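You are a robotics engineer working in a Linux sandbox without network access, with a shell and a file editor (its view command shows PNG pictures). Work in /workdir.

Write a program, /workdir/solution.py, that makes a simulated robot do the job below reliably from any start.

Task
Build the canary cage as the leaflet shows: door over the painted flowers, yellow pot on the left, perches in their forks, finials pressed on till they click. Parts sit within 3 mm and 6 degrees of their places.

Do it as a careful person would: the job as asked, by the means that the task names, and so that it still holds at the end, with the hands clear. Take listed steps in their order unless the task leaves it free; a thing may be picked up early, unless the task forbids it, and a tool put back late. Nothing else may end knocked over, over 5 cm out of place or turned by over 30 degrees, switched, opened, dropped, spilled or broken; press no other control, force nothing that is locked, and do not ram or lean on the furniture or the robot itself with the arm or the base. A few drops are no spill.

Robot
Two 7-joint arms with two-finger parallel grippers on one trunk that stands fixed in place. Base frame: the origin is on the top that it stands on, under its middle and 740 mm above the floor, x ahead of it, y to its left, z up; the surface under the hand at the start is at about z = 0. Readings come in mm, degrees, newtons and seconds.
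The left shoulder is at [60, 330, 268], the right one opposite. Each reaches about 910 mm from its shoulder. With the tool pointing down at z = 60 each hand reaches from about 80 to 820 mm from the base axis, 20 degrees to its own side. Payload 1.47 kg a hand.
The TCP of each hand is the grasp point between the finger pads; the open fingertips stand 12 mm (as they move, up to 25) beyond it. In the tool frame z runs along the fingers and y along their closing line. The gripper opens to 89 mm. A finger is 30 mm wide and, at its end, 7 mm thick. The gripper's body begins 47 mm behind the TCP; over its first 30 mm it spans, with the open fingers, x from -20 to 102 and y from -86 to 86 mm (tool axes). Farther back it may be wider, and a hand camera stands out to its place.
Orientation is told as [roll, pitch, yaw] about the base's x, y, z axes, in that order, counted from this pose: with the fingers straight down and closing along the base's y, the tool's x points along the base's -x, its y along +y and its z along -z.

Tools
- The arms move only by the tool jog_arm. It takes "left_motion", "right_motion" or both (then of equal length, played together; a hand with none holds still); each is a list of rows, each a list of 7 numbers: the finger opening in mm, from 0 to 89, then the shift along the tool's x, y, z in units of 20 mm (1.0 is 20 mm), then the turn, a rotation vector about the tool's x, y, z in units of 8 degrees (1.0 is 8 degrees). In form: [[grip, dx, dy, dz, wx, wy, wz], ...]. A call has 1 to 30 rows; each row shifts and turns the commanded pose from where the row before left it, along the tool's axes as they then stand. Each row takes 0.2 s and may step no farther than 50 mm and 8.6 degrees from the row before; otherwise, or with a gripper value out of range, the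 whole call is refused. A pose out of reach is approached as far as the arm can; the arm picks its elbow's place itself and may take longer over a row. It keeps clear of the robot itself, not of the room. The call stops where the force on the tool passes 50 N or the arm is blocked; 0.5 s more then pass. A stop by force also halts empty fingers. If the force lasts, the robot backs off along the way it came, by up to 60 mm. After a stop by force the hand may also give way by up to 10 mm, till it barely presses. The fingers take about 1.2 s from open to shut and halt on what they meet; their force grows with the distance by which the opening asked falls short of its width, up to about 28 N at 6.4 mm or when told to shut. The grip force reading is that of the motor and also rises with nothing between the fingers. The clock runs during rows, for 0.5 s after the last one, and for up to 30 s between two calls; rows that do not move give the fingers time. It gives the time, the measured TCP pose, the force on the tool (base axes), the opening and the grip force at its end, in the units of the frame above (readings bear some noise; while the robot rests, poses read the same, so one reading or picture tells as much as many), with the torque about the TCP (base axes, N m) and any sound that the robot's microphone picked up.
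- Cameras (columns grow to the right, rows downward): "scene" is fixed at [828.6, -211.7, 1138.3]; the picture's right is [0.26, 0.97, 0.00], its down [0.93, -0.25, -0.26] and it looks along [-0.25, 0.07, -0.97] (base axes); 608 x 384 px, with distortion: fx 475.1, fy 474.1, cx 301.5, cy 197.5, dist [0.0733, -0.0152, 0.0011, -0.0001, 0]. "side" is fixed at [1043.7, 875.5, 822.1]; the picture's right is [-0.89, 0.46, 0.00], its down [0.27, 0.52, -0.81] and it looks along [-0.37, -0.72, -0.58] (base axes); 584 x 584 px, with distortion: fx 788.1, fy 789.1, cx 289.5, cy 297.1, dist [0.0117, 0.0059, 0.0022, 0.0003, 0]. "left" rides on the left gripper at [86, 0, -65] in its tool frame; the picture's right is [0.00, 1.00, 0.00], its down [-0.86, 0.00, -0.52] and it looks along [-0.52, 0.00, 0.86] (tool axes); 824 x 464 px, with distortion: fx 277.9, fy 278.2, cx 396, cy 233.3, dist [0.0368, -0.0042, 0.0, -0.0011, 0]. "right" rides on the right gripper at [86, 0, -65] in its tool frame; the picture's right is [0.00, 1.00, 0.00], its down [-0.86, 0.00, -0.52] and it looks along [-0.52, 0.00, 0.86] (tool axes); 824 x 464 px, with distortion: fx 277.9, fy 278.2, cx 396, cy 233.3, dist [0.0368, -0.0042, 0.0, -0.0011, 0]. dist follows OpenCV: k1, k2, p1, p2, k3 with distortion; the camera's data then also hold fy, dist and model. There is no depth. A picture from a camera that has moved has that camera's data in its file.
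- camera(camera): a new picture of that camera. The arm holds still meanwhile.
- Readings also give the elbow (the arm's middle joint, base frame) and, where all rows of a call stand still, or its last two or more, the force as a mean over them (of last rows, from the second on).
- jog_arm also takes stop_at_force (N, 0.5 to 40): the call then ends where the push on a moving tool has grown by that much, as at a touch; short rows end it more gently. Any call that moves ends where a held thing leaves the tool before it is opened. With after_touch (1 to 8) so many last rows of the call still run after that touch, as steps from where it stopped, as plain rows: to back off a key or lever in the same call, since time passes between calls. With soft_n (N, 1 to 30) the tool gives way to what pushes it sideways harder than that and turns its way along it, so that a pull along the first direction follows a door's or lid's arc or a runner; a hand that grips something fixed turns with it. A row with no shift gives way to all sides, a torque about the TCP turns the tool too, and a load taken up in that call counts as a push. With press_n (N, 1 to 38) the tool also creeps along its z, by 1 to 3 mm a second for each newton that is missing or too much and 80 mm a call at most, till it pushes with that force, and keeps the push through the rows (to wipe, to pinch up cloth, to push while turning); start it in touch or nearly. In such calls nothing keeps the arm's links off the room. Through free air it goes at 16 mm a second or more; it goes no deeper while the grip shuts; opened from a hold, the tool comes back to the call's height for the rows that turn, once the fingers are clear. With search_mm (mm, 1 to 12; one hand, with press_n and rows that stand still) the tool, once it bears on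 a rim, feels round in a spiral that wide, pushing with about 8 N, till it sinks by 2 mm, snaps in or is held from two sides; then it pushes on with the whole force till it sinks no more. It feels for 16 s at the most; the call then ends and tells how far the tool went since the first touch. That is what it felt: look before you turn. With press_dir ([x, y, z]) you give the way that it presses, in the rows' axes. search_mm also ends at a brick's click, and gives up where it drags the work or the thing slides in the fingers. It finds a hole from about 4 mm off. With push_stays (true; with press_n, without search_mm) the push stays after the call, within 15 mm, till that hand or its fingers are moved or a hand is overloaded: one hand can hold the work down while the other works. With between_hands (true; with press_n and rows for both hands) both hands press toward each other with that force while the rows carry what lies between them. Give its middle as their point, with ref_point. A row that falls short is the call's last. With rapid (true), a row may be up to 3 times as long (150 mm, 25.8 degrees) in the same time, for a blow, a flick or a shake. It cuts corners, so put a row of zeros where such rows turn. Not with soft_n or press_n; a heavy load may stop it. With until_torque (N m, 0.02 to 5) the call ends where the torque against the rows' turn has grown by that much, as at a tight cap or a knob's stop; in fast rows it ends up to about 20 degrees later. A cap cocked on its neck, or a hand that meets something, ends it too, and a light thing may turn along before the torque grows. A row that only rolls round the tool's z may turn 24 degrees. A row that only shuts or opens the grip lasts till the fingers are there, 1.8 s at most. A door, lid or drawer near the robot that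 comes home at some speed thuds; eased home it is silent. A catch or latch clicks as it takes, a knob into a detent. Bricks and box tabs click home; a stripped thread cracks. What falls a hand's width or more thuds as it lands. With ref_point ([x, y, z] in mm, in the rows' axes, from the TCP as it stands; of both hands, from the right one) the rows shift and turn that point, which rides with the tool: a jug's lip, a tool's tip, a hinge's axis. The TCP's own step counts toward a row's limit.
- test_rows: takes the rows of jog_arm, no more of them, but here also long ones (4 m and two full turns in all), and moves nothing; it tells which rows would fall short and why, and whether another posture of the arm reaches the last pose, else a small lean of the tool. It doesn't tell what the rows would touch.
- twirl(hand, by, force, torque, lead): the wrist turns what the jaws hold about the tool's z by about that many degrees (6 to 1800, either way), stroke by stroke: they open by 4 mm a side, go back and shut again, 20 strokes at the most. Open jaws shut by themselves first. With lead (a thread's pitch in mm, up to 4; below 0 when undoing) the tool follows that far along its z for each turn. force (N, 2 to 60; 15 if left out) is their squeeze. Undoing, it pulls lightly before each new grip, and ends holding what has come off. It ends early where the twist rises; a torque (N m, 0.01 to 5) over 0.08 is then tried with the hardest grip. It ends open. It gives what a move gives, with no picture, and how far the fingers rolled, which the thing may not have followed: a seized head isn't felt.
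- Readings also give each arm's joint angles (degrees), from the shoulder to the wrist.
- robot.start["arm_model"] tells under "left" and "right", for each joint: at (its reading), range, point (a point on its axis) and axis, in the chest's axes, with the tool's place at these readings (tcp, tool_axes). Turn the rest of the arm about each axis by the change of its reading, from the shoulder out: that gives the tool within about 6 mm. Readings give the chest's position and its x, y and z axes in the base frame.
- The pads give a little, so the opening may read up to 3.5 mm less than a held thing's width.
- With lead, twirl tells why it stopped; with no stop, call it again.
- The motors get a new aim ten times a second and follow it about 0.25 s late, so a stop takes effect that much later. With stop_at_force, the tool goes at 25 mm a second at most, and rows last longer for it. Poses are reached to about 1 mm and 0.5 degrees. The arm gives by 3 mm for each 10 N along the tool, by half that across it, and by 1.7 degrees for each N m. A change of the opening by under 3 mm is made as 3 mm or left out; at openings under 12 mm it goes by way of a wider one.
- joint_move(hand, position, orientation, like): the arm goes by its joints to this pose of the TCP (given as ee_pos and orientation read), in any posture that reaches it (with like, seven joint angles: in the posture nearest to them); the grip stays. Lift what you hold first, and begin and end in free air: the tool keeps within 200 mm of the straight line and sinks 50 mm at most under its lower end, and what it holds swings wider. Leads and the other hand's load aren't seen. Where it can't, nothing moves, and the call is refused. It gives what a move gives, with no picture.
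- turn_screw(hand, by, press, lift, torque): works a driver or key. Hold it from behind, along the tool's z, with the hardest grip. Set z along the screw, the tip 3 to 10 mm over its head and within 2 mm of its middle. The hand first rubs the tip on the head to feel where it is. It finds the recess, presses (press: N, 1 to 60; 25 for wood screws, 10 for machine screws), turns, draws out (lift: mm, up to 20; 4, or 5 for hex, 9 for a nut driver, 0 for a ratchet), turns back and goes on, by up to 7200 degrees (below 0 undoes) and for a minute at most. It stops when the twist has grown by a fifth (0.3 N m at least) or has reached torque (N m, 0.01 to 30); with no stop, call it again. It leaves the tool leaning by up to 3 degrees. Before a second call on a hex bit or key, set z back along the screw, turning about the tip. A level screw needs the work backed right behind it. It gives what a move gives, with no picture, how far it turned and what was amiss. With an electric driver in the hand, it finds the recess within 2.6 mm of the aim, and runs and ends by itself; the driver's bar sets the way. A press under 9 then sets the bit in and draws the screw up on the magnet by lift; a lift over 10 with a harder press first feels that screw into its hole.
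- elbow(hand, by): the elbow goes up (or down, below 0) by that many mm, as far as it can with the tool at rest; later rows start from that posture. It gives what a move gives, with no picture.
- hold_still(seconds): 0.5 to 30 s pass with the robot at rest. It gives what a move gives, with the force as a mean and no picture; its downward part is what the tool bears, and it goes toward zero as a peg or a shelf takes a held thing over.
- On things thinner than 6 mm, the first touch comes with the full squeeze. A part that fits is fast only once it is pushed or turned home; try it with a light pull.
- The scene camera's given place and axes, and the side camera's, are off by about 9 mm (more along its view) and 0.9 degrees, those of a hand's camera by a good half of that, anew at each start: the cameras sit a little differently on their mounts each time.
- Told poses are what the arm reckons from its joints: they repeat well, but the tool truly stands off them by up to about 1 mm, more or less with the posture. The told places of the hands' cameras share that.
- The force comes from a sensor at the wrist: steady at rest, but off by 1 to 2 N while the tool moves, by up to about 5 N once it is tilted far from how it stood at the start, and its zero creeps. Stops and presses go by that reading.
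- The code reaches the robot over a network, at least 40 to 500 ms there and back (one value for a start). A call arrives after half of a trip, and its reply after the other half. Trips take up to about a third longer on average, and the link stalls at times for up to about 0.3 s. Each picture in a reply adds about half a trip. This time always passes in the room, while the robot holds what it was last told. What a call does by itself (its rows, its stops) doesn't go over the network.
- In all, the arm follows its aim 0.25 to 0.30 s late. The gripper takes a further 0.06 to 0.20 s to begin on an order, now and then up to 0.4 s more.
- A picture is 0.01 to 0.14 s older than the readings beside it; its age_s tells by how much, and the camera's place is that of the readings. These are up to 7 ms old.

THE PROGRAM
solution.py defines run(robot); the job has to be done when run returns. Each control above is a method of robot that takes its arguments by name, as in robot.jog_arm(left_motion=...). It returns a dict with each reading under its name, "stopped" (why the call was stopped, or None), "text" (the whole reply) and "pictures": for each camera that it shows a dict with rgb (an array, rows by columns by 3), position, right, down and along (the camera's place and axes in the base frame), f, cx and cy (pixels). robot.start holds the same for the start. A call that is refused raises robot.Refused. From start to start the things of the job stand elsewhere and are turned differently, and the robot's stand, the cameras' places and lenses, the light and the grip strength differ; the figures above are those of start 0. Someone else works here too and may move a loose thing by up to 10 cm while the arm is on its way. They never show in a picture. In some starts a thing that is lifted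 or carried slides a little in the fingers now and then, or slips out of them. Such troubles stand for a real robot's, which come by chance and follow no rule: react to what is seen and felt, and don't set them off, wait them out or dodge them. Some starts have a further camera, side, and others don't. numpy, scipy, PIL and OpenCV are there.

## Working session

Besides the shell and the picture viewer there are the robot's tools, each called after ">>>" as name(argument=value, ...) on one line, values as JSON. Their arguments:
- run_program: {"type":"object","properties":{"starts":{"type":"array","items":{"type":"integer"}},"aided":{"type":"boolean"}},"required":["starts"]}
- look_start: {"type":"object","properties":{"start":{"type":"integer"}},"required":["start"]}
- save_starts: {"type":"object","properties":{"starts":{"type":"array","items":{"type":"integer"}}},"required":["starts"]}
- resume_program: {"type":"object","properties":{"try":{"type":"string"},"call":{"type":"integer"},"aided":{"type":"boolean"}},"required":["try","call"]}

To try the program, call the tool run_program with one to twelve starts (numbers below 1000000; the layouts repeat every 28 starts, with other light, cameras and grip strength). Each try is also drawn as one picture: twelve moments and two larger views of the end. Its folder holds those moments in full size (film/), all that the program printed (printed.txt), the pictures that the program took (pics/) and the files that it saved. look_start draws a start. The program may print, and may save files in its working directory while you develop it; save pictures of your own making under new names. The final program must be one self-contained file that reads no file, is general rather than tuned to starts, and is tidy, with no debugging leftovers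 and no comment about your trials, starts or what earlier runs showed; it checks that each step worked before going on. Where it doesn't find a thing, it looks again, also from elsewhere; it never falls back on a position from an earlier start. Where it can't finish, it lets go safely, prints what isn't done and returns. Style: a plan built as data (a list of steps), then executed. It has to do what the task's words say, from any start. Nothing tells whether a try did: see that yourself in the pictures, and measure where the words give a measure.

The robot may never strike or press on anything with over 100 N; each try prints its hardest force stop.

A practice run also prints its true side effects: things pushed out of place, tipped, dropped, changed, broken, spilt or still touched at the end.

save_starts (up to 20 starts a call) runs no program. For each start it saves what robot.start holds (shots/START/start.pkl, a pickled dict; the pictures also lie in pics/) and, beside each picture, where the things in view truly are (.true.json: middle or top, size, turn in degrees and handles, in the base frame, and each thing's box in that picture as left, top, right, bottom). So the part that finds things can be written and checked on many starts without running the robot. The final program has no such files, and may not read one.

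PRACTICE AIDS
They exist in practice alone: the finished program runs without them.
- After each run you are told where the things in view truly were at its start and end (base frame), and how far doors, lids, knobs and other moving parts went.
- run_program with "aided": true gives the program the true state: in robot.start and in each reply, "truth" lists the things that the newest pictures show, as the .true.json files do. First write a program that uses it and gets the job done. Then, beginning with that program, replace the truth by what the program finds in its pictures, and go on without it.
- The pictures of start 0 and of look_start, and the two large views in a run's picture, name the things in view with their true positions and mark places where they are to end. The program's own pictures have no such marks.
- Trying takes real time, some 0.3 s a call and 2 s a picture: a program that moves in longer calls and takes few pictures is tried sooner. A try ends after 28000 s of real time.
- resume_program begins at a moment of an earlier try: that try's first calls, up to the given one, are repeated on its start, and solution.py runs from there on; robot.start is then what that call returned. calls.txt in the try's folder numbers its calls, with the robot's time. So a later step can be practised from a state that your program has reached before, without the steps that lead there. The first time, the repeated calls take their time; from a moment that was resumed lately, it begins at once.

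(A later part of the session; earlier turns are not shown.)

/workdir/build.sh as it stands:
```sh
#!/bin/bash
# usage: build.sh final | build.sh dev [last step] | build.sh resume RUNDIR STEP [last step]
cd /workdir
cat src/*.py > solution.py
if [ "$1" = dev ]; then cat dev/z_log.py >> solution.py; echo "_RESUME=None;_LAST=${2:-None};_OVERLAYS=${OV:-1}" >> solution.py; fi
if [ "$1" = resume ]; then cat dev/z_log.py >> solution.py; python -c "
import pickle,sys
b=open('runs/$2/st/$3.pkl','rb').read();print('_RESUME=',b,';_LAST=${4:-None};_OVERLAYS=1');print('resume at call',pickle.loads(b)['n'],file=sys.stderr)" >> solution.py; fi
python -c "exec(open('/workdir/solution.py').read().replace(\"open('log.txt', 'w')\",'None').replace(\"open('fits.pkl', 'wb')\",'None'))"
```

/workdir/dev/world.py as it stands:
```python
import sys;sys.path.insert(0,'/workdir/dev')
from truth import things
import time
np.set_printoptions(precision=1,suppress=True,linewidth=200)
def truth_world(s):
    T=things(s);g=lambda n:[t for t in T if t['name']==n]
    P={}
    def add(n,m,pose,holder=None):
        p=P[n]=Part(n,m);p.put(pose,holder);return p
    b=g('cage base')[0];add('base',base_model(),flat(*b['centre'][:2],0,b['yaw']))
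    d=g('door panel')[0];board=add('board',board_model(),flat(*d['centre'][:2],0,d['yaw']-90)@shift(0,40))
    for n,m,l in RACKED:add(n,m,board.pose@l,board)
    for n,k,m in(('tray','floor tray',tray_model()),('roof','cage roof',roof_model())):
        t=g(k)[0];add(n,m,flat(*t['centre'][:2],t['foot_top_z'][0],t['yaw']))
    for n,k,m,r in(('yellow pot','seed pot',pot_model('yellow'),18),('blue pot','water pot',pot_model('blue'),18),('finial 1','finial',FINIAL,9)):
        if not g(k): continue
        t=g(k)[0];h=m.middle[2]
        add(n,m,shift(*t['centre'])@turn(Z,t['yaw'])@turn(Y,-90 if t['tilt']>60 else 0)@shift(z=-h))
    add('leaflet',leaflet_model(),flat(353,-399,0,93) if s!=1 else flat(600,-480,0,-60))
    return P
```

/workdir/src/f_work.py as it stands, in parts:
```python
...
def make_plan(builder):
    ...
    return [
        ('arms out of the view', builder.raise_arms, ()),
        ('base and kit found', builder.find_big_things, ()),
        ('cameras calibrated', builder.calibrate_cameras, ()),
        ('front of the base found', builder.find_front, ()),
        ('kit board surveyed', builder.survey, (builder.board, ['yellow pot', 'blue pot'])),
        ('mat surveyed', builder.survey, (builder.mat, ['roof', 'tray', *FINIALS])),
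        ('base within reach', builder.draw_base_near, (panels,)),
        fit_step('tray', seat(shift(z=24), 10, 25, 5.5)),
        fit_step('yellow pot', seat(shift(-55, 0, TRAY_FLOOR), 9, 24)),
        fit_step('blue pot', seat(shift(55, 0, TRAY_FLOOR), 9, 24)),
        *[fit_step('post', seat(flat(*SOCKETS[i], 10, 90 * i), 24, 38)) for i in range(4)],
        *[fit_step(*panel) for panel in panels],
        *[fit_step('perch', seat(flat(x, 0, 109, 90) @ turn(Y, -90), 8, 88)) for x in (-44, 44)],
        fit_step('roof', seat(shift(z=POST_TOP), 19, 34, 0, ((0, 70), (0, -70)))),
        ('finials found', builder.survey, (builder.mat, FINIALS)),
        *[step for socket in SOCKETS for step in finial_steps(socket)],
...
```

```bash
cd /workdir && cat src/e_look.py; cat dev/t30.py; cat dev/z_log.py
```

```text
# ------------------------------------------------------------------------------- finding things

SEEN = 0.42             # least support for a fit of something whose place is about known
SURE = 0.8              # score from which a loose thing counts as recognised
ON_TABLE = (4, 4, 0.5, 0.2, 0.2, 2)     # how far the pose of a big, flat thing may be off
FINIALS = [f'finial {i + 1}' for i in range(4)]


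class Room:
    """What the robot knows of the things round it, and its ways of finding them."""

    def __init__(self, robot):
        self.link = Link(robot)
        self.arms = [Arm(self.link, side) for side in ('left', 'right')]
        models = {'leaflet': leaflet_model(), 'base': base_model(), 'board': board_model(),
                  'mat': mat_model(), 'roof': roof_model(), 'tray': tray_model(),
                  'yellow pot': pot_model('yellow'), 'blue pot': pot_model('blue'),
                  **{name: model for name, model, _ in RACKED}, **dict.fromkeys(FINIALS, FINIAL)}
        self.parts = {name: Part(name, model) for name, model in models.items()}
        self.base, self.board, self.mat = (self.parts[name] for name in ('base', 'board', 'mat'))
        self.scene_correction = np.zeros(9)
        self.fence = []

    def screens(self, *but):
        """The solids that hide things, without those of some parts."""
        return [solid for part in self.parts.values() if part.known and part not in but
                for solid in part.solids(opaque=True)]

    def obstacles(self, *but):
        """The solids that the arms must keep clear of."""
        loads = [arm.load for arm in self.arms]
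        return self.fence + [solid for part in self.parts.values()
                             if part.known and part not in (*but, *loads) for solid in part.solids()]

    def nearest_arm(self, point):
        return min(self.arms, key=lambda arm: norm(point - arm.shoulder))

    def park(self, *arms):
        for arm in arms:
            if norm(as_six(inv(arm.parking) @ arm.pose)) > 10:
                arm.travel(arm.parking, self.obstacles())

    def move(self, arm, tool):
        """Brings one hand to a pose, with the other out of the way."""
        self.park(*[other for other in self.arms if other is not arm])
        arm.travel(tool, self.obstacles())

    def tour(self, arm, points, distances, count, but=(), apart=35.0, gap=25.0):
        """Looks at some points from several sides; yields each view while the hand is there."""
        tools, rays, cost = viewpoints(arm, points, distances, self.obstacles(), self.screens(*but), gap)
        novelty = np.full(len(tools), apart)
        for _ in range(count + 4):
            if count == 0 or not np.isfinite(cost).any():
                return
            best = np.argmin(cost - novelty / 7)
            try:
                self.move(arm, tools[best])
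            except NoWay:
                cost[norm(tools[:, :3, 3] - tools[best, :3, 3]) < 50] = np.inf
                continue
            spin = angle_between(tools[:, :3, X], tools[best, :3, X]) * (apart > 45)
            novelty = np.minimum(novelty, angle_between(rays, rays[best]) + spin / 2)
            count -= 1
            yield arm.look()

    def scene(self):
        self.park(*self.arms)
        return View(self.link.picture('scene'), self.scene_correction)

    def raise_arms(self):
        """Takes the hands straight up and aside, so that the scene camera sees the table."""
        for arm in self.arms:
            pose = arm.pose
            pose[Z, 3] = max(pose[Z, 3], arm.parking[Z, 3])
            arm.follow(between(arm.aim, pose, 30, 5)[1:])
            arm.swing(arm.joints(arm.parking)[0])

    def find_big_things(self):
        """Finds the leaflet, the roof, the base, the kit board and the mat from afar."""
        view = self.scene()
        for name in ('leaflet', 'roof', 'base', 'board'):
            part = self.parts[name]
            found = detect([view], part.model, [])
            if not found or found[0][0] < 0.3:
                raise Trouble(f'the {name} is not to be seen')
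            part.pose = fit([view], part.model, found[0][1], self.screens(part), ON_TABLE).pose
        self.find_mat([view])
        for name, _, local in RACKED:
            self.parts[name].put(self.board.pose @ local, self.board)
        outward = (self.mat.middle - self.board.middle)[:2]
        edge = flat(*self.mat.middle[:2], 0, np.degrees(np.arctan2(outward[Y], outward[X])))
        self.fence = [box(200, 2000, 0, 1000, x=410).moved(edge)]

    def find_mat(self, views):
        """Finds the mat, most of which may be covered: by the roof at one end, or anyhow."""
        mat, roof = self.mat, self.parts['roof']
        poses = [roof.pose @ flat(0, y, 0, 90) for y in (-75, 75) if roof.holder is None]
        poses += [pose for _, pose in detect(views, mat.model, [], (mat if mat.known else roof).middle, 200)]
        mat.pose = self.measure(mat, views, (6, 6, 0.5, 0.2, 0.2, 3), poses + [mat.local] * mat.known).pose

    def calibrate_cameras(self):
        """Calibrates each hand's camera on the base, and shifts the scene camera to agree."""
        from_afar = self.base.pose
        for arm in self.arms:
            for _ in range(3):
                sockets = apply(self.base.pose, corners(210, 140, BASE_TOP + 1))
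                views = list(self.tour(arm, sockets, (260, 320, 380), 5, [self.base], 90.0, 40.0))
                if len(views) < 3:
                    raise Trouble(f'the {arm.side} hand gets no view of the base')
                correction, pose, misfit = calibrate(views, self.base)
                if misfit < 0.3:
                    break
                self.find_big_things()
            else:
                raise Trouble(f'the {arm.side} camera could not be calibrated')
            arm.correction, self.base.pose = correction, pose
        error = (self.base.pose - from_afar)[:3, 3]
        for name in ('leaflet', 'roof', 'board', 'mat'):
            self.parts[name].pose = shift(*error) @ self.parts[name].pose
        self.scene_correction[:3] += self.scene().told[:3, :3].T @ error

    def find_front(self):
        """Turns the base's frame so that the painted flowers are on its -y side."""
        options = []
        for arm, twin in itertools.product(self.arms, self.base.pose @ HALF_TURN):
            points = apply(twin, grid((-75, -28, 0, 28, 75), [-91], (13, 23)))
            tools, rays, cost = viewpoints(arm, points, (220, 280, 340), self.obstacles(), self.screens(), 25)
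            cost = cost + 40 * np.maximum(0.45 - rays @ twin[:3, Y], 0)
            options += [(cost[i], arm, tools[i], twin) for i in np.argsort(cost)[:4]]
        for _, arm, tool, twin in sorted(options, key=lambda option: option[0]):
            try:
                self.move(arm, tool)
            except NoWay:
                continue
            view = arm.look()
            twin = fit([view], self.base.model, twin, self.screens(self.base), ON_TABLE).pose
            contrast = flower_contrast(view, twin, self.screens(self.base))
            if contrast is not None and not 0.3 < contrast < 0.7:
                self.base.pose = twin if contrast > 0.5 else twin @ turn(Z, 180)
                return
        raise Trouble('the painted flowers are not to be seen')

    def measure(self, top, views, spread, poses):
        """The best fit of a thing together with the tall ones that ride on it, from some poses."""
        riders = [part for part in self.parts.values() if part.holder is top
                  and (top is not self.base or part.model is POST or part.name == 'roof')]
        fits = [fit(views, top.model, levelled(pose), self.screens(top, *riders), spread,
                    riders=[(part.model, part.local) for part in riders]) for pose in poses]
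        return max(fits, key=lambda found: found.support)

    def find_again(self, top):
        """Finds the base or the kit board, which may have been shifted with all that is on it."""
        view, roof, poses = self.scene(), self.parts['roof'], [top.pose]
        sign, grounds = (roof, (POST_TOP,)) if roof.holder is top else (top, ())
        for _, pose in detect([view], sign.model, [], top.middle, 150, 2, grounds)[:3]:
            poses.append(nearest_twin(top.model, pose, top.pose))
        top.pose = self.measure(top, [view], ON_TABLE, poses).pose
        arm = min(self.arms, key=lambda arm: (arm.load is not None, norm(top.middle - arm.shoulder)))
        views = list(self.tour(arm, top.middle + grid((-60, 60), (-60, 60), [0]), (330, 400), 2, [top]))
        found = self.measure(top, views, ON_TABLE, [top.pose])
        if found.support < SEEN:
            raise Lost(f'the {top.name} is not to be found')
        top.pose = found.pose

    def survey(self, top, names):
        """Measures the kit board or the mat from close by, and finds what lies loose on it."""
        arm, views = self.nearest_arm(top.middle), []
        for _ in range(2):
            middle = top.middle
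            outward = unit((middle - arm.shoulder) * (1, 1, 0))
            points = middle + 100 * outward + grid((-60, 60), (-60, 60), [10])
            views = list(self.tour(arm, points, (300, 360), 2))
            if top is self.mat:
                self.find_mat(views)
            top.pose = self.measure(top, views, ON_TABLE, [top.pose]).pose
            if norm(top.middle - middle) < 40:
                break
        for part in (self.parts[name] for name in names):
            if not (part.known and self.recognise(part, views, part.middle, 40, [part.pose])):
                part.holder = part.local = None
                self.recognise(part, views, top.middle, 260)

    def recognise(self, part, views, near, radius, guesses=()):
        """Looks for a part in some pictures, and notes its pose if it is there."""
        model = part.model
        by_cage = distance_to(self.base.solids(), near * (1, 1, 0)) < radius
        grounds = (TRAY_FLOOR, BASE_TOP) if by_cage else ()
        others = [other.middle for other in self.parts.values()
                  if other.known and other.model is model and other is not part]
        for score, found in views and recognise(views, model, self.screens(part), near, radius, grounds, guesses):
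            middle = apply(found.pose, model.middle[None])[0]
            if score > SURE - 1.5 * model.faint and all(norm(middle - other) > 14 for other in others):
                part.put(found.pose)
                return True
        return False

    def inspect(self, part, near, radius, guesses=()):
        """Looks for a part near a place, from two sides."""
        reach = max(170, 1.1 * part.model.size, 2 * radius)
        points = near + grid((-8, 8), (-8, 8), [5])
        views = list(self.tour(self.nearest_arm(near), points, reach * np.array([1, 1.3, 1.6]), 2, [part]))
        if part.model is FINIAL:
            found = self.measure(self.mat, views, (1.5, 1.5, 0.3, 0.1, 0.1, 0.4), [self.mat.pose])
            self.mat.pose = found.pose if found.support > SEEN else self.mat.pose
        return self.recognise(part, views, near, radius, guesses)

    def locate(self, part, guesses=()):
        """Finds a part: where it last was, then round there, then anywhere on the table."""
        if part.known:
            last = part.middle
            if self.inspect(part, last, 15, [part.pose, *guesses]):
                return
            last[Z] = 25
            if self.inspect(part, last, 140, guesses) and self.inspect(part, part.middle, 15, [part.pose]):
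                return
        part.holder = part.local = None
        tried = []
        for score, pose in detect([self.scene()], part.model, self.screens(), count=3):
            place = apply(pose, part.model.middle[None])[0]
            if score > 0.25 and len(tried) < 3 and all(norm(place - other) > 30 for other in tried):
                tried.append(place)
                if self.inspect(part, place, 45):
                    return
        along = self.mat.middle - self.board.middle
        for share, out in grid((0, 1, 0.5, -0.2, 1.2), (110, -60, -230)):
            place = self.board.middle + share * along + out * unit(np.cross((0, 0, 1), along))
            views = list(self.tour(self.nearest_arm(place), place[None], (330, 400), 1))
            if self.recognise(part, views, place, 220) and self.inspect(part, part.middle, 25):
                return
        part.holder = part.local = None
        raise Lost(f'the {part.name} is not to be found')
# offline planner test over all layouts
exec(''.join(open(f).read() for f in sorted(__import__('glob').glob('/workdir/src/*.py')))+open('/workdir/dev/world.py').read())
import pickle,sys
class R:
    def __init__(s,st):s.start=st
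for s in map(int,sys.argv[1:]):
    b=Builder(R(pickle.load(open(f'shots/{s}/start.pkl','rb'))));W=truth_world(s)
    for n,p in W.items(): b.parts[n].put(p.pose,b.parts[p.holder.name] if p.holder else None)
    c=(W['roof'].middle+W['tray'].middle)/2
    b.mat.put(flat(578,-462) if s!=1 else flat(735,-165,0,45))
    out=''
    for text,act,args in make_plan(b):
        if act==b.draw_base_near:
            way=b.way_for_base(*args);b.base.pose=shift(*way)@b.base.pose;out+=' way%s'%way[:2]
        if act!=b.fit_part: continue
        n,seat=args;p=b.choose(n,seat);n=p.name
        if not p.known: p.put(W['finial 1'].local if 'finial 1' in W else b.mat.pose@shift(120,-80,14))
        o=''
        for k in range(4):
            leg=plan_leg(b.arms,p,seat,b.board,b.obstacles(p))
            if leg is None:o+='X';break
            o+=leg.arm.side[0]+('%.0f'%leg.cost if leg.cost>6 and k==0 else '');p.put(leg.goal)
            if leg.seat.final:break
        p.put(seat.pose,b.base);out+=' '+n[:2]+n[-1]+':'+o if len(o)>1 or o=='X' else ''
    print(s,out,flush=True)


# ======================= dev only =======================
import sys as _sys, time as _time, pickle as _pickle, os as _os, traceback as _tb
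np.set_printoptions(precision=1, suppress=True, linewidth=200)
_L = open('log.txt', 'w'); _S = {'n': 0, 'pic': 0, 'b': None, 'ov': 0}
_FITS = open('fits.pkl', 'wb')
def _log(*a): print(*a, file=_L, flush=True)
def _desc(p): return '(%.1f %.1f %.1f|%.1f|%s)' % (*p[:3, 3], np.degrees(np.arctan2(p[1, 0], p[0, 0])), np.round(p[:3, 2], 2).tolist())
def _name(model):
    for p in _S['b'].parts.values():
        if p.model is model: return p.name.split()[0] if model in () or p.name[-1].isdigit() else p.name
    return '?'
_call = Link.call
def _c(self, control, **k):
    _S['n'] += 1
    r = _call(self, control, **k)
    side = k.get('hand') or ('left' if 'left_motion' in k else 'right' if 'right_motion' in k else None)
    if side:
        n = len(k.get(side + '_motion', []))
        opt = {a: b for a, b in k.items() if a in ('stop_at_force', 'press_n', 'search_mm', 'soft_n')}
        snd = [l[:120] for l in r['text'].split('\n') if 'heard' in l]
        if 'press_n' in k: open('press.txt', 'a').write(r['text'] + '\n\n')
        _log('   #%d t%.0f %s %s%s %s w%.1f F%s j3=%.0f' % (_S['n'], r['time'], control[:3], side[0], n or '', np.array(r[side + '_ee_pos']), r[side + '_grip_width'], np.array(r[side + '_contact_force']), r[side + '_joint angles'][2]), opt or '', r['stopped'] or '', snd or '')
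    return r
Link.call = _c
def _p(self, camera):
    _S['n'] += 1; _S['pic'] += 1
    r = self.robot.camera(camera=camera); _S['truth'] = r.get('truth')
    pic = r['pictures'][camera]; pic['n'] = _S['n']; pic['k'] = _S['pic']
    return pic
Link.picture = _p
def _truth(model, pose):
    T = _S.get('truth'); T = T.get('things') if isinstance(T, dict) else T
    if not T: return ''
    P = np.vstack([apply(s.pose, grid(*[(-h, h) for h in s.half])) for s in model.solids]); c = apply(pose, ((P.min(0) + P.max(0)) / 2)[None])[0]
    t = min(T, key=lambda t: norm(t['centre'] - c))
    return 'T%s t%s' % (t['centre'] - c, t['tilt']) if norm(t['centre'] - c) < 30 else ''
_fit = fit
def fit(views, model, pose, solids, spread, frame=None, riders=()):
    t = _time.process_time(); r = _fit(views, model, pose, solids, spread, frame, riders)
    who = _sys._getframe(1).f_code.co_name; up = _sys._getframe(2).f_code.co_name
    if who[0] == '<': who, up = up, _sys._getframe(3).f_code.co_name
    if who == 'measure': who, up = (up, _sys._getframe(4).f_code.co_name)
    if who == 'measure_load': who += str(_sys._getframe(1).f_locals['slide'][0])
    if who not in ('scored', 'calibrate') or 'self' in _sys._getframe(1).f_locals:
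        fr = shift(*apply(pose, model.middle[None])[0]) if frame is None else frame
        _log('  fit %s<%s %s pics%s sup %.2f n%d d%s -> %s %.1fs' % (who, up, _name(model), [v.picture['n'] for v in views], r.support, r.count, as_six(inv(fr) @ r.pose @ inv(pose) @ fr), _desc(r.pose), _time.process_time() - t), _truth(model, r.pose))
        _pickle.dump(dict(who=who, up=up, name=_name(model), pose=pose, solids=[(s.pose, s.half, s.round) for s in solids], spread=spread, frame=frame, riders=[(_name(m), l) for m, l in riders], views=[(v.picture['n'], v.picture['k'], v.correction, v.tool, getattr(v, 'opening', 89)) for v in views], out=r.pose, sup=r.support), _FITS); _FITS.flush()
        if _OVERLAYS and views:
            _S['ov'] += 1; v = views[-1]; im = cv2.resize(v.picture['rgb'][..., ::-1], None, fx=2, fy=2, interpolation=cv2.INTER_CUBIC); us = []
            for m, l in [(model, np.eye(4)), *riders]:
                E = Edges(v, m, r.pose @ l, solids).scan(4); o, w = E.match(.6); us += list(E.pixels)
                for u, ww in zip(E.pixels, w): cv2.circle(im, tuple(int(round(((a + .5) * 2 - .5) * 8)) for a in u), 8, (255, 0, 255) if ww > .4 else (0, 255, 255), -1, cv2.LINE_AA, 3)
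            if us:
                lo = np.maximum(np.min(us, 0) * 2 - 70, 0).astype(int); hi = (np.max(us, 0) * 2 + 70).astype(int); im = im[lo[1]:hi[1], lo[0]:hi[0]]
            _os.makedirs('ov', exist_ok=True); cv2.imwrite('ov/%04d_%s_%s.jpg' % (v.picture['n'], who, _name(model).replace(' ', '')), im)
    return r
_rec = recognise
def recognise(views, model, solids, near, radius, *a, **k):
    t = _time.process_time(); r = _rec(views, model, solids, near, radius, *a, **k)
    _log('  recognise %s pics%s r%d' % (_name(model), [v.picture['n'] for v in views], radius), *['%.2f/%.2f/%d%s' % (s, f.support, f.count, _desc(f.pose)) for s, f in r[:3]], '%.1fs' % (_time.process_time() - t))
    return r
_cal = calibrate
def calibrate(*a):
    r = _cal(*a); _log('  calibrate', np.round(r[0], 2).tolist(), _desc(r[1]), '%.2f' % r[2]); return r
_flo = flower_contrast
def flower_contrast(*a):
    r = _flo(*a); _log('  flowers', r); return r
_pl = plan_leg
def plan_leg(arms, part, *a, **k):
    t = _time.process_time(); r = _pl(arms, part, *a, **k)
    _log(' LEG', part.name, r and '%s %s c%.1f at%s z%s %s>%s' % (r.arm.side, 'final' if r.seat.final else 'rest', r.cost, r.grasp.tool[:3, 3], np.round(r.grasp.tool[:3, 2], 2).tolist(), _desc(r.source), _desc(r.goal)), '%.1fs' % (_time.process_time() - t))
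    return r
_ti = Trouble.__init__
def _t(self, *a): _ti(self, *a); _log(' !!', type(self).__name__, *a)
Trouble.__init__ = _t
def _wrap(name):
    f = getattr(Builder, name)
    def g(self, *a, **k):
        _log(' >', name); r = f(self, *a, **k)
        if r is not None: _log(' <', name, r)
        return r
    setattr(Builder, name, g)
for _n in ('take', 'put', 'lower', 'sits_right', 'locate', 'recover', 'verify', 'find_again'):
    if hasattr(Builder, _n): _wrap(_n)
def _state(b):
    nm = lambda h: None if h is None else getattr(h, 'name', None) or h.side
    return dict(parts={n: (nm(p.holder), p.local, {k: v for k, v in vars(p).items() if k not in ('name', 'model', 'holder', 'local')}) for n, p in b.parts.items()}, arms=[(a.correction, a.opening, a.shoulder) for a in b.arms], scene=b.scene_correction, fence=[(s.pose, s.half) for s in b.fence], n=_S['n'])
def run(robot):
    first = 0
    if _RESUME:
        st = _pickle.loads(_RESUME); first = st['index']; _S['n'] = st['n']
        robot.start.setdefault('arm_model', {s: {'point': [a[2] - robot.start['chest position']]} for s, a in zip(('left', 'right'), st['arms'])})
    b = _S['b'] = Builder(robot); plan = make_plan(b)
    if _RESUME:
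        for n, (h, l, more) in st['parts'].items(): b.parts[n].holder, b.parts[n].local = b.parts.get(h), l; vars(b.parts[n]).update(more)
        for a, (c, o, _) in zip(b.arms, st['arms']): a.correction, a.opening = c, o
        b.scene_correction, b.fence = st['scene'], [Solid(*f) for f in st['fence']]
    t0 = _time.time(); _os.makedirs('st', exist_ok=True)
    for index, (text, action, arguments) in list(enumerate(plan))[first:_LAST]:
        _log('== %d %s  call %d  real %.0f' % (index, text, _S['n'], _time.time() - t0))
        _pickle.dump({**_state(b), 'index': index}, open('st/%d.pkl' % index, 'wb'))
        try: action(*arguments)
        except Trouble as trouble:
            print('Stopped at', text, ':', trouble); _log('== 99 stand down call 0 real 0'); b.stand_down(); return
        except Exception:
            _log(_tb.format_exc()); print('CRASH', text, _tb.format_exc()[-300:]); return
    print('built', _S['n'], 'calls', round(_time.time() - t0), 's')
```

```bash
cd /workdir && sed -i "s/seat(shift(z=24), 10, 25, 5.5)/seat(shift(z=24), 10, 25, 6.5)/" src/f_work.py && time python dev/t30.py 0 && ./build.sh dev && echo ok
```

```text
0  way[0. 0.] blt:l15l fi1:r14r fi2:r14r fi3:r14l fi4:r14r
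ok
real	0m44.324s
user	0m43.930s
sys	0m0.419s
```

>>> run_program(starts=[24,2,4,0,25,26], aided=true)

```text
start 24: the program ran to its end; ended at 1074 s after 695 calls; force stops 0; side effects: none; picture: runs/024_start24/film.png
truly, at the start (base frame, mm): cage base middle [569.0, -174.0, 17.0], turned -152.0 degrees; floor tray middle [678.0, -417.0, 23.0], turned 90.0 degrees; cage roof middle [498.0, -465.0, 65.0], turned 90.0 degrees; corner post middle [430.0, 253.0, 106.0], turned 90.0 degrees; corner post middle [485.0, 253.0, 106.0], turned 90.0 degrees; corner post middle [540.0, 253.0, 106.0], turned 90.0 degrees; corner post middle [595.0, 253.0, 106.0], turned 90.0 degrees; door panel middle [570.0, 95.0, 84.0], turned 90.0 degrees; back panel middle [527.0, 95.0, 84.0], turned -90.0 degrees; end panel middle [470.0, 130.0, 84.0], turned 90.0 degrees; end panel middle [422.0, 130.0, 84.0], turned 90.0 degrees; perch middle [625.0, 65.0, 28.0], turned 90.0 degrees; perch middle [668.0, 65.0, 28.0], turned 90.0 degrees; seed pot middle [630.0, 180.0, 29.0], turned 90.0 degrees; water pot middle [696.0, 199.0, 29.0], turned -74.0 degrees; finial middle [705.0, -540.0, 29.0], turned 90.0 degrees
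truly, at the end (base frame, mm): cage base middle [569.0, -172.0, 17.0], turned -151.0 degrees; floor tray middle [569.0, -171.0, 33.0], turned -151.0 degrees; cage roof middle [498.0, -465.0, 65.0], turned 90.0 degrees; corner post middle [627.0, -60.0, 102.0], turned -151.0 degrees; corner post middle [512.0, -284.0, 102.0], turned 29.0 degrees; corner post middle [695.0, -182.0, 102.0], turned 119.0 degrees; corner post middle [444.0, -162.0, 102.0], turned -61.0 degrees; door panel middle [601.0, -228.0, 104.0], turned 29.0 degrees; back panel middle [485.0, 75.0, 85.0], turned -90.0 degrees; end panel middle [464.0, 130.0, 84.0], turned 90.0 degrees; end panel middle [415.0, 87.0, 95.0], turned 89.0 degrees; perch middle [625.0, 65.0, 28.0], turned 90.0 degrees; perch middle [668.0, 65.0, 28.0], turned 90.0 degrees; seed pot middle [617.0, -143.0, 43.0], turned -90.0 degrees; water pot middle [521.0, -197.0, 43.0], turned 121.0 degrees; finial middle [705.0, -540.0, 29.0], turned 90.0 degrees
Stopped at end panel fitted : the end panel 1 is not where it was

start 2: the program ran to its end; ended at 1639 s after 921 calls; force stops 0; side effects: none; picture: runs/024_start2/film.png
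truly, at the start (base frame, mm): cage base middle [528.0, -171.0, 17.0], turned -174.0 degrees; floor tray middle [653.0, -418.0, 23.0], turned 92.0 degrees; cage roof middle [474.0, -470.0, 65.0], turned 92.0 degrees; corner post middle [426.0, 250.0, 106.0], turned 95.0 degrees; corner post middle [481.0, 255.0, 106.0], turned 95.0 degrees; corner post middle [535.0, 259.0, 106.0], turned 95.0 degrees; corner post middle [590.0, 264.0, 106.0], turned 95.0 degrees; door panel middle [579.0, 105.0, 84.0], turned 95.0 degrees; back panel middle [536.0, 101.0, 84.0], turned -85.0 degrees; end panel middle [476.0, 131.0, 84.0], turned 95.0 degrees; end panel middle [428.0, 127.0, 84.0], turned 95.0 degrees; perch middle [636.0, 79.0, 28.0], turned 95.0 degrees; perch middle [679.0, 83.0, 28.0], turned 95.0 degrees; seed pot middle [631.0, 194.0, 29.0], turned 95.0 degrees; water pot middle [666.0, 279.0, 29.0], turned -13.0 degrees; finial middle [683.0, -540.0, 29.0], turned 92.0 degrees
truly, at the end (base frame, mm): cage base middle [528.0, -171.0, 17.0], turned -174.0 degrees; floor tray middle [528.0, -171.0, 33.0], turned -174.0 degrees; cage roof middle [528.0, -171.0, 226.0], turned -174.0 degrees; corner post middle [625.0, -90.0, 102.0], turned -174.0 degrees; corner post middle [640.0, -229.0, 102.0], turned 96.0 degrees; corner post middle [431.0, -252.0, 102.0], turned 6.0 degrees; corner post middle [416.0, -113.0, 102.0], turned -84.0 degrees; door panel middle [522.0, -107.0, 104.0], turned -174.0 degrees; back panel middle [535.0, -234.0, 104.0], turned 6.0 degrees; end panel middle [424.0, -183.0, 104.0], turned 96.0 degrees; end panel middle [633.0, -160.0, 104.0], turned 96.0 degrees; perch middle [573.0, -166.0, 109.0], turned 96.0 degrees; perch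 middle [484.0, -176.0, 109.0], turned 96.0 degrees; seed pot middle [582.0, -165.0, 43.0], turned -58.0 degrees; water pot middle [474.0, -177.0, 43.0], turned 34.0 degrees; finial middle [431.0, -252.0, 197.0], turned 148.0 degrees
built 921 calls 2408 s

start 4: the program ran to its end; ended at 1812 s after 904 calls; force stops 0; side effects: none; picture: runs/024_start4/film.png
truly, at the start (base frame, mm): cage base middle [590.0, -170.0, 17.0], turned 90.0 degrees; floor tray middle [676.0, -432.0, 23.0], turned 86.0 degrees; cage roof middle [493.0, -468.0, 65.0], turned 86.0 degrees; corner post middle [430.0, 253.0, 106.0], turned 90.0 degrees; corner post middle [485.0, 253.0, 106.0], turned 90.0 degrees; corner post middle [540.0, 253.0, 106.0], turned 90.0 degrees; corner post middle [595.0, 253.0, 106.0], turned 90.0 degrees; door panel middle [570.0, 95.0, 84.0], turned 90.0 degrees; back panel middle [527.0, 95.0, 84.0], turned -90.0 degrees; end panel middle [470.0, 130.0, 84.0], turned 90.0 degrees; end panel middle [422.0, 130.0, 84.0], turned 90.0 degrees; perch middle [625.0, 65.0, 28.0], turned 90.0 degrees; perch middle [668.0, 65.0, 28.0], turned 90.0 degrees; seed pot middle [630.0, 180.0, 29.0], turned 90.0 degrees; water pot middle [667.0, 254.0, 29.0], turned -9.0 degrees; finial middle [748.0, -552.0, 15.0], turned 22.0 degrees
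truly, at the end (base frame, mm): cage base middle [590.0, -170.0, 17.0], turned 90.0 degrees; floor tray middle [590.0, -170.0, 33.0], turned -90.0 degrees; cage roof middle [493.0, -468.0, 65.0], turned 86.0 degrees; corner post middle [441.0, 250.0, 42.0], turned 80.0 degrees; corner post middle [660.0, -275.0, 102.0], turned 90.0 degrees; corner post middle [520.0, -65.0, 102.0], turned -90.0 degrees; corner post middle [660.0, -65.0, 102.0], turned 180.0 degrees; door panel middle [570.0, 95.0, 84.0], turned 90.0 degrees; back panel middle [527.0, 95.0, 84.0], turned -90.0 degrees; end panel middle [470.0, 130.0, 84.0], turned 90.0 degrees; end panel middle [422.0, 130.0, 84.0], turned 90.0 degrees; perch middle [625.0, 65.0, 28.0], turned 90.0 degrees; perch middle [668.0, 65.0, 28.0], turned 90.0 degrees; seed pot middle [590.0, -225.0, 43.0], turned -119.0 degrees; water pot middle [589.0, -115.0, 43.0], turned -152.0 degrees; finial middle [748.0, -552.0, 15.0], turned 22.0 degrees
Stopped at post fitted : the post 4 is not to be found

start 0: the program ran to its end; ended at 1335 s after 824 calls; force stops 0; side effects: none; picture: runs/024_start0/film.png
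truly, at the start (base frame, mm): cage base middle [564.0, -171.0, 17.0], turned 5.0 degrees; floor tray middle [664.0, -442.0, 23.0], turned 96.0 degrees; cage roof middle [507.0, -560.0, 65.0], turned -91.0 degrees; corner post middle [428.0, 261.0, 106.0], turned 92.0 degrees; corner post middle [483.0, 263.0, 106.0], turned 92.0 degrees; corner post middle [538.0, 265.0, 106.0], turned 92.0 degrees; corner post middle [593.0, 268.0, 106.0], turned 92.0 degrees; door panel middle [575.0, 109.0, 84.0], turned 92.0 degrees; back panel middle [532.0, 107.0, 84.0], turned -88.0 degrees; end panel middle [473.0, 139.0, 84.0], turned 92.0 degrees; end panel middle [425.0, 137.0, 84.0], turned 92.0 degrees; perch middle [631.0, 81.0, 28.0], turned 92.0 degrees; perch middle [674.0, 83.0, 28.0], turned 92.0 degrees; seed pot middle [723.0, 108.0, 29.0], turned -99.0 degrees; water pot middle [773.0, 227.0, 18.0], turned -89.0 degrees; finial middle [732.0, -565.0, 23.0], turned -138.0 degrees
truly, at the end (base frame, mm): cage base middle [564.0, -171.0, 17.0], turned 5.0 degrees; floor tray middle [564.0, -171.0, 33.0], turned -175.0 degrees; cage roof middle [565.0, -172.0, 226.0], turned 5.0 degrees; corner post middle [675.0, -233.0, 102.0], turned 94.0 degrees; corner post middle [454.0, -110.0, 102.0], turned -85.0 degrees; corner post middle [663.0, -93.0, 102.0], turned -176.0 degrees; corner post middle [465.0, -249.0, 102.0], turned 5.0 degrees; door panel middle [569.0, -236.0, 104.0], turned 5.0 degrees; back panel middle [559.0, -108.0, 104.0], turned -175.0 degrees; end panel middle [669.0, -163.0, 104.0], turned 95.0 degrees; end panel middle [459.0, -180.0, 104.0], turned 95.0 degrees; perch middle [520.0, -175.0, 109.0], turned 95.0 degrees; perch middle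 [609.0, -167.0, 109.0], turned 95.0 degrees; seed pot middle [509.0, -176.0, 43.0], turned -85.0 degrees; water pot middle [619.0, -166.0, 43.0], turned -75.0 degrees; finial middle [453.0, -109.0, 197.0], turned 115.0 degrees
built 824 calls 2044 s

start 25: the program ran to its end; ended at 1469 s after 927 calls; force stops 0; side effects: none; picture: runs/024_start25/film.png
truly, at the start (base frame, mm): cage base middle [580.0, -164.0, 17.0], turned -158.0 degrees; floor tray middle [689.0, -419.0, 23.0], turned 93.0 degrees; cage roof middle [512.0, -476.0, 65.0], turned 93.0 degrees; corner post middle [424.0, 257.0, 106.0], turned 94.0 degrees; corner post middle [479.0, 261.0, 106.0], turned 94.0 degrees; corner post middle [534.0, 265.0, 106.0], turned 94.0 degrees; corner post middle [588.0, 269.0, 106.0], turned 94.0 degrees; door panel middle [575.0, 109.0, 84.0], turned 94.0 degrees; back panel middle [532.0, 106.0, 84.0], turned -86.0 degrees; end panel middle [472.0, 137.0, 84.0], turned 94.0 degrees; end panel middle [425.0, 134.0, 84.0], turned 94.0 degrees; perch middle [632.0, 83.0, 28.0], turned 94.0 degrees; perch middle [674.0, 86.0, 28.0], turned 94.0 degrees; seed pot middle [649.0, 193.0, 29.0], turned 173.0 degrees; water pot middle [752.0, 233.0, 22.0], turned -45.0 degrees; finial middle [737.0, -536.0, 23.0], turned -95.0 degrees
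truly, at the end (base frame, mm): cage base middle [544.0, -176.0, 17.0], turned -158.0 degrees; floor tray middle [544.0, -176.0, 33.0], turned -158.0 degrees; cage roof middle [544.0, -177.0, 226.0], turned -158.0 degrees; corner post middle [614.0, -71.0, 102.0], turned -158.0 degrees; corner post middle [668.0, -201.0, 102.0], turned 112.0 degrees; corner post middle [474.0, -281.0, 102.0], turned 22.0 degrees; corner post middle [420.0, -151.0, 102.0], turned -68.0 degrees; door panel middle [520.0, -115.0, 104.0], turned -158.0 degrees; back panel middle [568.0, -235.0, 104.0], turned 22.0 degrees; end panel middle [447.0, -216.0, 104.0], turned -68.0 degrees; end panel middle [642.0, -136.0, 104.0], turned -68.0 degrees; perch middle [587.0, -160.0, 109.0], turned -68.0 degrees; perch middle [503.0, -193.0, 109.0], turned 112.0 degrees; seed pot middle [595.0, -155.0, 43.0], turned -91.0 degrees; water pot middle [493.0, -197.0, 43.0], turned -140.0 degrees; finial middle [668.0, -201.0, 197.0], turned -101.0 degrees
built 927 calls 2297 s

start 26: the program ran to its end; ended at 1425 s after 814 calls; force stops 0; side effects: none; picture: runs/024_start26/film.png
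truly, at the start (base frame, mm): cage base middle [628.0, -192.0, 17.0], turned 176.0 degrees; floor tray middle [680.0, -415.0, 23.0], turned 92.0 degrees; cage roof middle [486.0, -540.0, 65.0], turned -93.0 degrees; corner post middle [433.0, 197.0, 106.0], turned 93.0 degrees; corner post middle [488.0, 200.0, 106.0], turned 93.0 degrees; corner post middle [543.0, 202.0, 106.0], turned 93.0 degrees; corner post middle [598.0, 205.0, 106.0], turned 93.0 degrees; door panel middle [580.0, 46.0, 84.0], turned 93.0 degrees; back panel middle [537.0, 44.0, 84.0], turned -87.0 degrees; end panel middle [479.0, 76.0, 84.0], turned 93.0 degrees; end panel middle [431.0, 74.0, 84.0], turned 93.0 degrees; perch middle [637.0, 18.0, 28.0], turned 93.0 degrees; perch middle [679.0, 20.0, 28.0], turned 93.0 degrees; seed pot middle [671.0, 135.0, 29.0], turned -66.0 degrees; water pot middle [737.0, 202.0, 29.0], turned 161.0 degrees; finial middle [717.0, -548.0, 23.0], turned -179.0 degrees
truly, at the end (base frame, mm): cage base middle [586.0, -201.0, 17.0], turned 176.0 degrees; floor tray middle [586.0, -201.0, 33.0], turned 176.0 degrees; cage roof middle [585.0, -201.0, 226.0], turned -4.0 degrees; corner post middle [696.0, -138.0, 102.0], turned 176.0 degrees; corner post middle [476.0, -264.0, 102.0], turned -5.0 degrees; corner post middle [686.0, -278.0, 102.0], turned 86.0 degrees; corner post middle [486.0, -124.0, 102.0], turned -94.0 degrees; door panel middle [590.0, -136.0, 104.0], turned 176.0 degrees; back panel middle [581.0, -264.0, 104.0], turned -4.0 degrees; end panel middle [481.0, -193.0, 104.0], turned 86.0 degrees; end panel middle [691.0, -208.0, 104.0], turned 86.0 degrees; perch middle [631.0, -203.0, 109.0], turned 86.0 degrees; perch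 middle [541.0, -197.0, 109.0], turned 86.0 degrees; seed pot middle [641.0, -204.0, 43.0], turned 26.0 degrees; water pot middle [531.0, -197.0, 43.0], turned 167.0 degrees; finial middle [717.0, -545.0, 22.0], turned 92.0 degrees
Stopped at finial put on : the right arm was stopped: stopped (right hand): the arm was blocked (hand on something outside); the commanded pose is now the measured one
```

```bash
cd /workdir; for s in 24 4 26 2 0 25; do echo "--- $s"; grep -E '^==|!!|heard' runs/024_start$s/log.txt | awk '/^==/{h=$0;next}{if(h)print h;h="";print}' | cut -c1-170 | sed 's/j3=[-0-9]*//' | head -30; done
```

```text
--- 24
== 9 blue pot fitted  call 156  real 458
 !! Trouble the blue pot is not where it was
== 14 back panel fitted  call 373  real 897
   #388 t605 jog r8 [510.6  57.7 390.9] w0.0 F[-0.1  0.   0.1]   stopped in row 8 (right hand): the held thing left the tool; the commanded pose is now the measured 
 !! Slipped it slipped out of the right hand
 !! NoWay the right arm does not reach that far
 !! NoWay the right arm has no clear way
 !! NoWay the right arm has no clear way
 !! NoWay the right arm has no clear way
 !! NoWay the right arm has no clear way
 !! NoWay the right arm has no clear way
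 !! NoWay the right arm has no clear way
 !! NoWay the right arm has no clear way
 !! NoWay the right arm has no clear way
 !! NoWay the right arm has no clear way
 !! NoWay the right arm has no clear way
 !! NoWay the right arm has no clear way
 !! NoWay the right arm has no clear way
 !! Trouble the back panel is not where it was
== 15 end panel fitted  call 477  real 1101
 !! Trouble the end panel 1 does not go in
 !! Trouble no grasp brings the end panel to its place
 !! Trouble no grasp brings the end panel to its place
 !! Trouble no grasp brings the end panel to its place
 !! Trouble no grasp brings the end panel to its place
 !! Trouble no grasp brings the end panel to its place
 !! Trouble no grasp brings the end panel to its place
 !! Trouble no grasp brings the end panel to its place
 !! Trouble no grasp brings the end panel to its place
 !! Trouble the end panel 1 is not where it was
--- 4
== 7 tray fitted  call 83  real 282
 !! Trouble the tray is not where it was
 !! Trouble the tray is not where it was
 !! Trouble the tray is not where it was
 !! Trouble the tray is not where it was
 !! Trouble the tray is not where it was
== 10 post fitted  call 287  real 735
 !! Slipped it slipped out of the right hand
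 !! NoWay the right arm does not reach that far
 !! NoWay the right arm has no clear way
 !! NoWay the right arm has no clear way
 !! NoWay the right arm has no clear way
 !! NoWay the right arm has no clear way
 !! NoWay the right arm has no clear way
 !! NoWay the right arm has no clear way
 !! NoWay the right arm has no clear way
 !! NoWay the right arm has no clear way
 !! NoWay the right arm has no clear way
 !! NoWay the right arm has no clear way
 !! NoWay the right arm has no clear way
 !! NoWay the right arm has no clear way
 !! Trouble no grasp brings the post to its place
 !! Trouble the post 3 is not where it was
== 13 post fitted  call 588  real 1573
 !! Trouble the post 4 is not where it was
 !! Trouble the post 4 is not where it was
 !! Lost the post 4 is not to be found
--- 26
== 23 finial pressed home  call 716  real 1824
   #725 t1246 jog r12 [ 687.  -139.   233.2] w0.0 F[ 0.6  0.3 25. ]  {'press_n': 24.0}  ['heard: snap']
== 24 finial put on  call 726  real 1855
 !! Trouble the right arm was stopped: stopped (right hand): the arm was blocked (hand on something outside); the commanded pose is now the measured one
 !! Trouble the right arm was stopped: stopped (right hand): the arm was blocked; the commanded pose is now the measured one
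 !! Trouble the right arm was stopped: stopped (right hand): the arm was blocked (hand on something outside); the commanded pose is now the measured one
 !! Trouble the right arm was stopped: stopped (right hand): the arm was blocked; the commanded pose is now the measured one
 !! Trouble the right arm was stopped: stopped (right hand): the arm was blocked (hand on something outside); the commanded pose is now the measured one
 !! Trouble the right arm was stopped: stopped (right hand): the arm was blocked; the commanded pose is now the measured one
 !! Trouble the right arm was stopped: stopped (right hand): the arm was blocked (hand on something outside); the commanded pose is now the measured one
 !! Trouble the right arm was stopped: stopped (right hand): the arm was blocked (hand on something outside); the commanded pose is now the measured one
 !! Trouble the right arm was stopped: stopped (right hand): the arm was blocked (hand on something outside); the commanded pose is now the measured one
 !! Trouble the right arm was stopped: stopped (right hand): the arm was blocked (hand on something outside); the commanded pose is now the measured one
--- 2
== 23 finial pressed home  call 640  real 1608
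   #649 t1117 jog r12 [623.8 -89.6 233.9] w0.0 F[-0.1  0.  24.8]  {'press_n': 24.0}  ['heard: snap']
== 25 finial pressed home  call 687  real 1742
   #691 t1194 jog r12 [ 416.5 -113.5  234.3] w0.0 F[-0.9  0.4 24.7]  {'press_n': 24.0}  ['heard: snap']
== 27 finial pressed home  call 873  real 2254
   #877 t1553 jog r12 [ 430.5 -252.2  234.3] w0.0 F[-0.9  0.3 25. ]  {'press_n': 24.0}  ['heard: snap']
== 29 finial pressed home  call 914  real 2378
   #918 t1633 jog r12 [ 638.5 -231.5  233.9] w0.0 F[-0.5  0.  25.6]  {'press_n': 24.0}  ['heard: snap']
--- 0
== 23 finial pressed home  call 681  real 1651
   #685 t1109 jog r12 [ 465.4 -249.2  235.3] w0.0 F[-0.1 -0.6 25.4]  {'press_n': 24.0}  ['heard: snap']
== 25 finial pressed home  call 718  real 1746
   #722 t1167 jog r12 [ 673.4 -232.8  235.1] w0.0 F[ 0.3 -0.3 25.2]  {'press_n': 24.0}  ['heard: snap']
== 27 finial pressed home  call 771  real 1895
   #775 t1260 jog r12 [659.1 -95.4 234.5] w0.0 F[-0.2 -0.5 24.7]  {'press_n': 24.0}  ['heard: snap']
== 29 finial pressed home  call 815  real 2011
   #821 t1330 jog r12 [ 453.1 -110.1  235.2] w0.0 F[ 0.1 -0.4 24.9]  {'press_n': 24.0}  ['heard: snap']
--- 25
== 14 back panel fitted  call 353  real 829
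 !! NoWay the right arm does not reach that far
== 23 finial pressed home  call 685  real 1587
   #689 t1063 jog r12 [615.  -72.1 234.7] w0.0 F[-0.4  0.  24.7]  {'press_n': 24.0}  ['heard: snap']
== 25 finial pressed home  call 741  real 1777
   #748 t1168 jog r12 [ 421.7 -150.   234.6] w0.0 F[-0.3 -0.3 25.7]  {'press_n': 24.0}  ['heard: snap']
== 27 finial pressed home  call 837  real 2074
   #843 t1332 jog r12 [ 474.2 -281.1  234.9] w0.0 F[-0.7 -0.2 25.1]  {'press_n': 24.0}  ['heard: snap']
== 29 finial pressed home  call 916  real 2264
   #923 t1462 jog r12 [ 666.9 -203.4  234.8] w0.0 F[ 0.3  0.2 24.7]  {'press_n': 24.0}  ['heard: snap']
```

```bash
cd /workdir && cat dev/lg.sh; W=170 dev/lg.sh 024_start24 14 60 all
```

```text
#!/bin/bash
# lg.sh RUN FROM [N] [all]
f=runs/$1/log.txt
if [ -n "$4" ]; then sed -n "/^== $2 /,\$p" $f; else sed -n "/^== $2 /,\$p" $f | grep -v '^   #'; fi | sed -E 's/ [0-9]+\.[0-9]s$//; s/\[0\.0, -?0\.0, 1\.0\]|\[-0\.0, -?0\.0, 1\.0\]/up/g; s/  +/ /g; s/measure_//' | cut -c1-${W:-150} | head -${3:-40}
== 14 back panel fitted call 373 real 897
 LEG back panel right final c3.3 at[ 28. 0. 145.6] z[0.0, 0.0, -1.0] (520.1 94.9 13.9|-90.0|up)>(599.6 -235.4 33.2|27.9|up)
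 > take
 #374 t584 jog r3 [ 678.1 -160.3 238.3] w20.3 F[-0.1 0. -0.2] j3=2 
 #375 t586 joi r [ 552.7 -131.5 380.5] w20.3 F[0.2 0.2 0.2] j3=-1 
 #376 t588 joi r [ 393.3 -133.2 482.8] w20.3 F[0.1 0.3 0.2] j3=2 
 #377 t590 joi r [481.1 -27.1 366.4] w20.3 F[0.1 0. 0.2] j3=6 
 #378 t592 joi r [520.9 66.2 214.8] w20.3 F[-0.1 0.2 0.2] j3=-3 
 fit look_again<take back panel pics[380] sup 0.65 n153 d[-0.4 -2.5 0.2 -0.2 0.2 0. ] -> (517.6 95.3 14.1|-90.0|[0.01, -0.01, 1.0]) 0.1s T[ 2. 0.1 -0.1] t0
 #381 t594 jog r1 [519.2 66.3 214.3] w20.3 F[ 0.2 -0.2 0.3] j3=-3 
 #382 t597 jog r10 [518.6 65.9 168.6] w20.3 F[-0.2 0. 0.1] j3=-2 {'stop_at_force': 6.0} 
 #383 t598 jog r5 [518.1 66.3 159.5] w20.3 F[-0.2 0. 0.1] j3=0 {'stop_at_force': 6.0} 
 fit look_again<take back panel pics[385] sup 0.60 n127 d[-0.3 0.4 0.5 0.1 0.4 -0.1] -> (518.0 95.6 14.6|-90.1|[0.0, -0.01, 1.0]) 0.1s T[ 1.8 0.2 -0.6] t0
 #386 t601 jog r3 [518.2 66.3 159.8] w5.9 F[-0.1 0. 0.4] j3=0 
 #387 t603 jog r4 [519.1 66.2 190.1] w5.9 F[ 0.1 0.2 -0.7] j3=0 
 > put
 #388 t605 jog r8 [510.6 57.7 390.9] w0.0 F[-0.1 0. 0.1] j3=-0 stopped in row 8 (right hand): the held thing left the tool; the commanded pose is now the measured one ['h
 !! Slipped it slipped out of the right hand
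 > recover
 #389 t607 jog r3 [510.6 57.7 390.7] w19.9 F[-0.3 0.2 0.1] j3=-0 
 !! NoWay the right arm does not reach that far
 > locate
 !! NoWay the right arm has no clear way
 !! NoWay the right arm has no clear way
 !! NoWay the right arm has no clear way
 !! NoWay the right arm has no clear way
 !! NoWay the right arm has no clear way
 !! NoWay the right arm has no clear way
 !! NoWay the right arm has no clear way
 !! NoWay the right arm has no clear way
 !! NoWay the right arm has no clear way
 !! NoWay the right arm has no clear way
 !! NoWay the right arm has no clear way
 !! NoWay the right arm has no clear way
 #390 t612 joi r [ 537.2 -171.4 442.4] w19.9 F[-0.1 0.2 0.2] j3=-4 
 #391 t613 joi r [ 455.1 -358.2 456. ] w19.9 F[ 0. 0.1 -0.1] j3=-1 
 #392 t615 joi r [ 320. -459.7 429.7] w19.9 F[-0.1 0. 0.2] j3=-0 
 #394 t619 joi l [435. 347.5 337.7] w34.3 F[-0.2 0.1 -1.3] j3=0 
 #395 t621 joi l [447.5 181.1 250. ] w34.3 F[-0.4 0.6 -1.2] j3=1 
 #398 t623 joi l [506.2 181.5 257.4] w34.3 F[-0.6 -0.1 -0.6] j3=0 
 #399 t625 joi l [549.3 185.5 247.2] w34.3 F[-1.3 -0.6 -0.1] j3=-2 
 recognise back panel pics[397, 401] r45 0.61/0.21/234(499.1 163.7 0.1|19.0|up) 0.59/0.22/256(499.3 165.1 13.9|13.7|up) 0.50/0.21/219(514.1 181.4 1.7|12.5|[-0.22, -0.26, 
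 #402 t630 joi l [470. 363. 366.] w34.3 F[-1. -0.1 -0.7] j3=-0 
 #403 t632 joi l [320.4 460.4 430.4] w34.3 F[-0.6 -0.6 -0.6] j3=-1 
 #404 t634 joi r [ 483.4 -306.1 345.4] w19.9 F[-0.3 0.1 -0.1] j3=0 
 #405 t636 joi r [498.1 -60.5 249.7] w19.9 F[0.5 0.2 0.1] j3=2 
 #408 t639 joi r [551. -59.1 252.2] w19.9 F[0. 0.1 0.3] j3=0 
 #409 t641 joi r [582. -67.3 245.9] w19.9 F[-0.1 -0.1 0.4] j3=-0 
 recognise back panel pics[407, 411] r45 0.69/0.37/248(569.2 3.8 14.1|-54.3|up) 0.60/0.27/173(575.6 0.9 0.0|-53.0|up) 0.58/0.36/212(570.8 0.5 12.1|-53.9|[-0.03, 0.04, 1.0
 #412 t646 joi r [ 551.6 -246.1 342.6] w19.9 F[-0.3 0.2 -0.1] j3=-6 
 #413 t648 joi r [ 454.3 -383.4 404.4] w19.9 F[-0.1 0.1 0. ] j3=-1 
 #414 t649 joi r [ 320.2 -459.3 429.4] w19.9 F[-0.1 0.2 0.3] j3=-0 
 #415 t651 joi l [478.8 343.5 344.3] w34.3 F[-0.6 0.1 -0.8] j3=-0 
 #416 t652 joi l [521.7 128.1 250.3] w34.3 F[-0.5 -0.1 -1.6] j3=1 
 #419 t656 joi l [581. 138.2 253.1] w34.3 F[-0.9 0. -0.8] j3=-2 
 #420 t657 joi l [613.5 148.8 246.6] w34.3 F[-1.4 -0.5 -0.8] j3=-1 
 recognise back panel pics[418, 422] r45 0.98/0.52/201(575.0 94.6 13.3|-89.9|up) 0.90/0.52/201(575.2 94.7 13.2|-89.9|up) 0.81/0.48/194(573.1 95.0 0.6|-90.0|[0.01, -0.0, 1
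 LEG back panel right final c3.4 at[ 28. 0. 145.6] z[0.0, 0.0, -1.0] (573.1 95.0 0.6|-90.0|[0.01, -0.0, 1.0])>(599.6 -235.4 33.2|27.9|up)
 > take
 #423 t661 joi l [556.3 297. 344.3] w34.3 F[-0.6 -0.5 -0.4] j3=-5 
```

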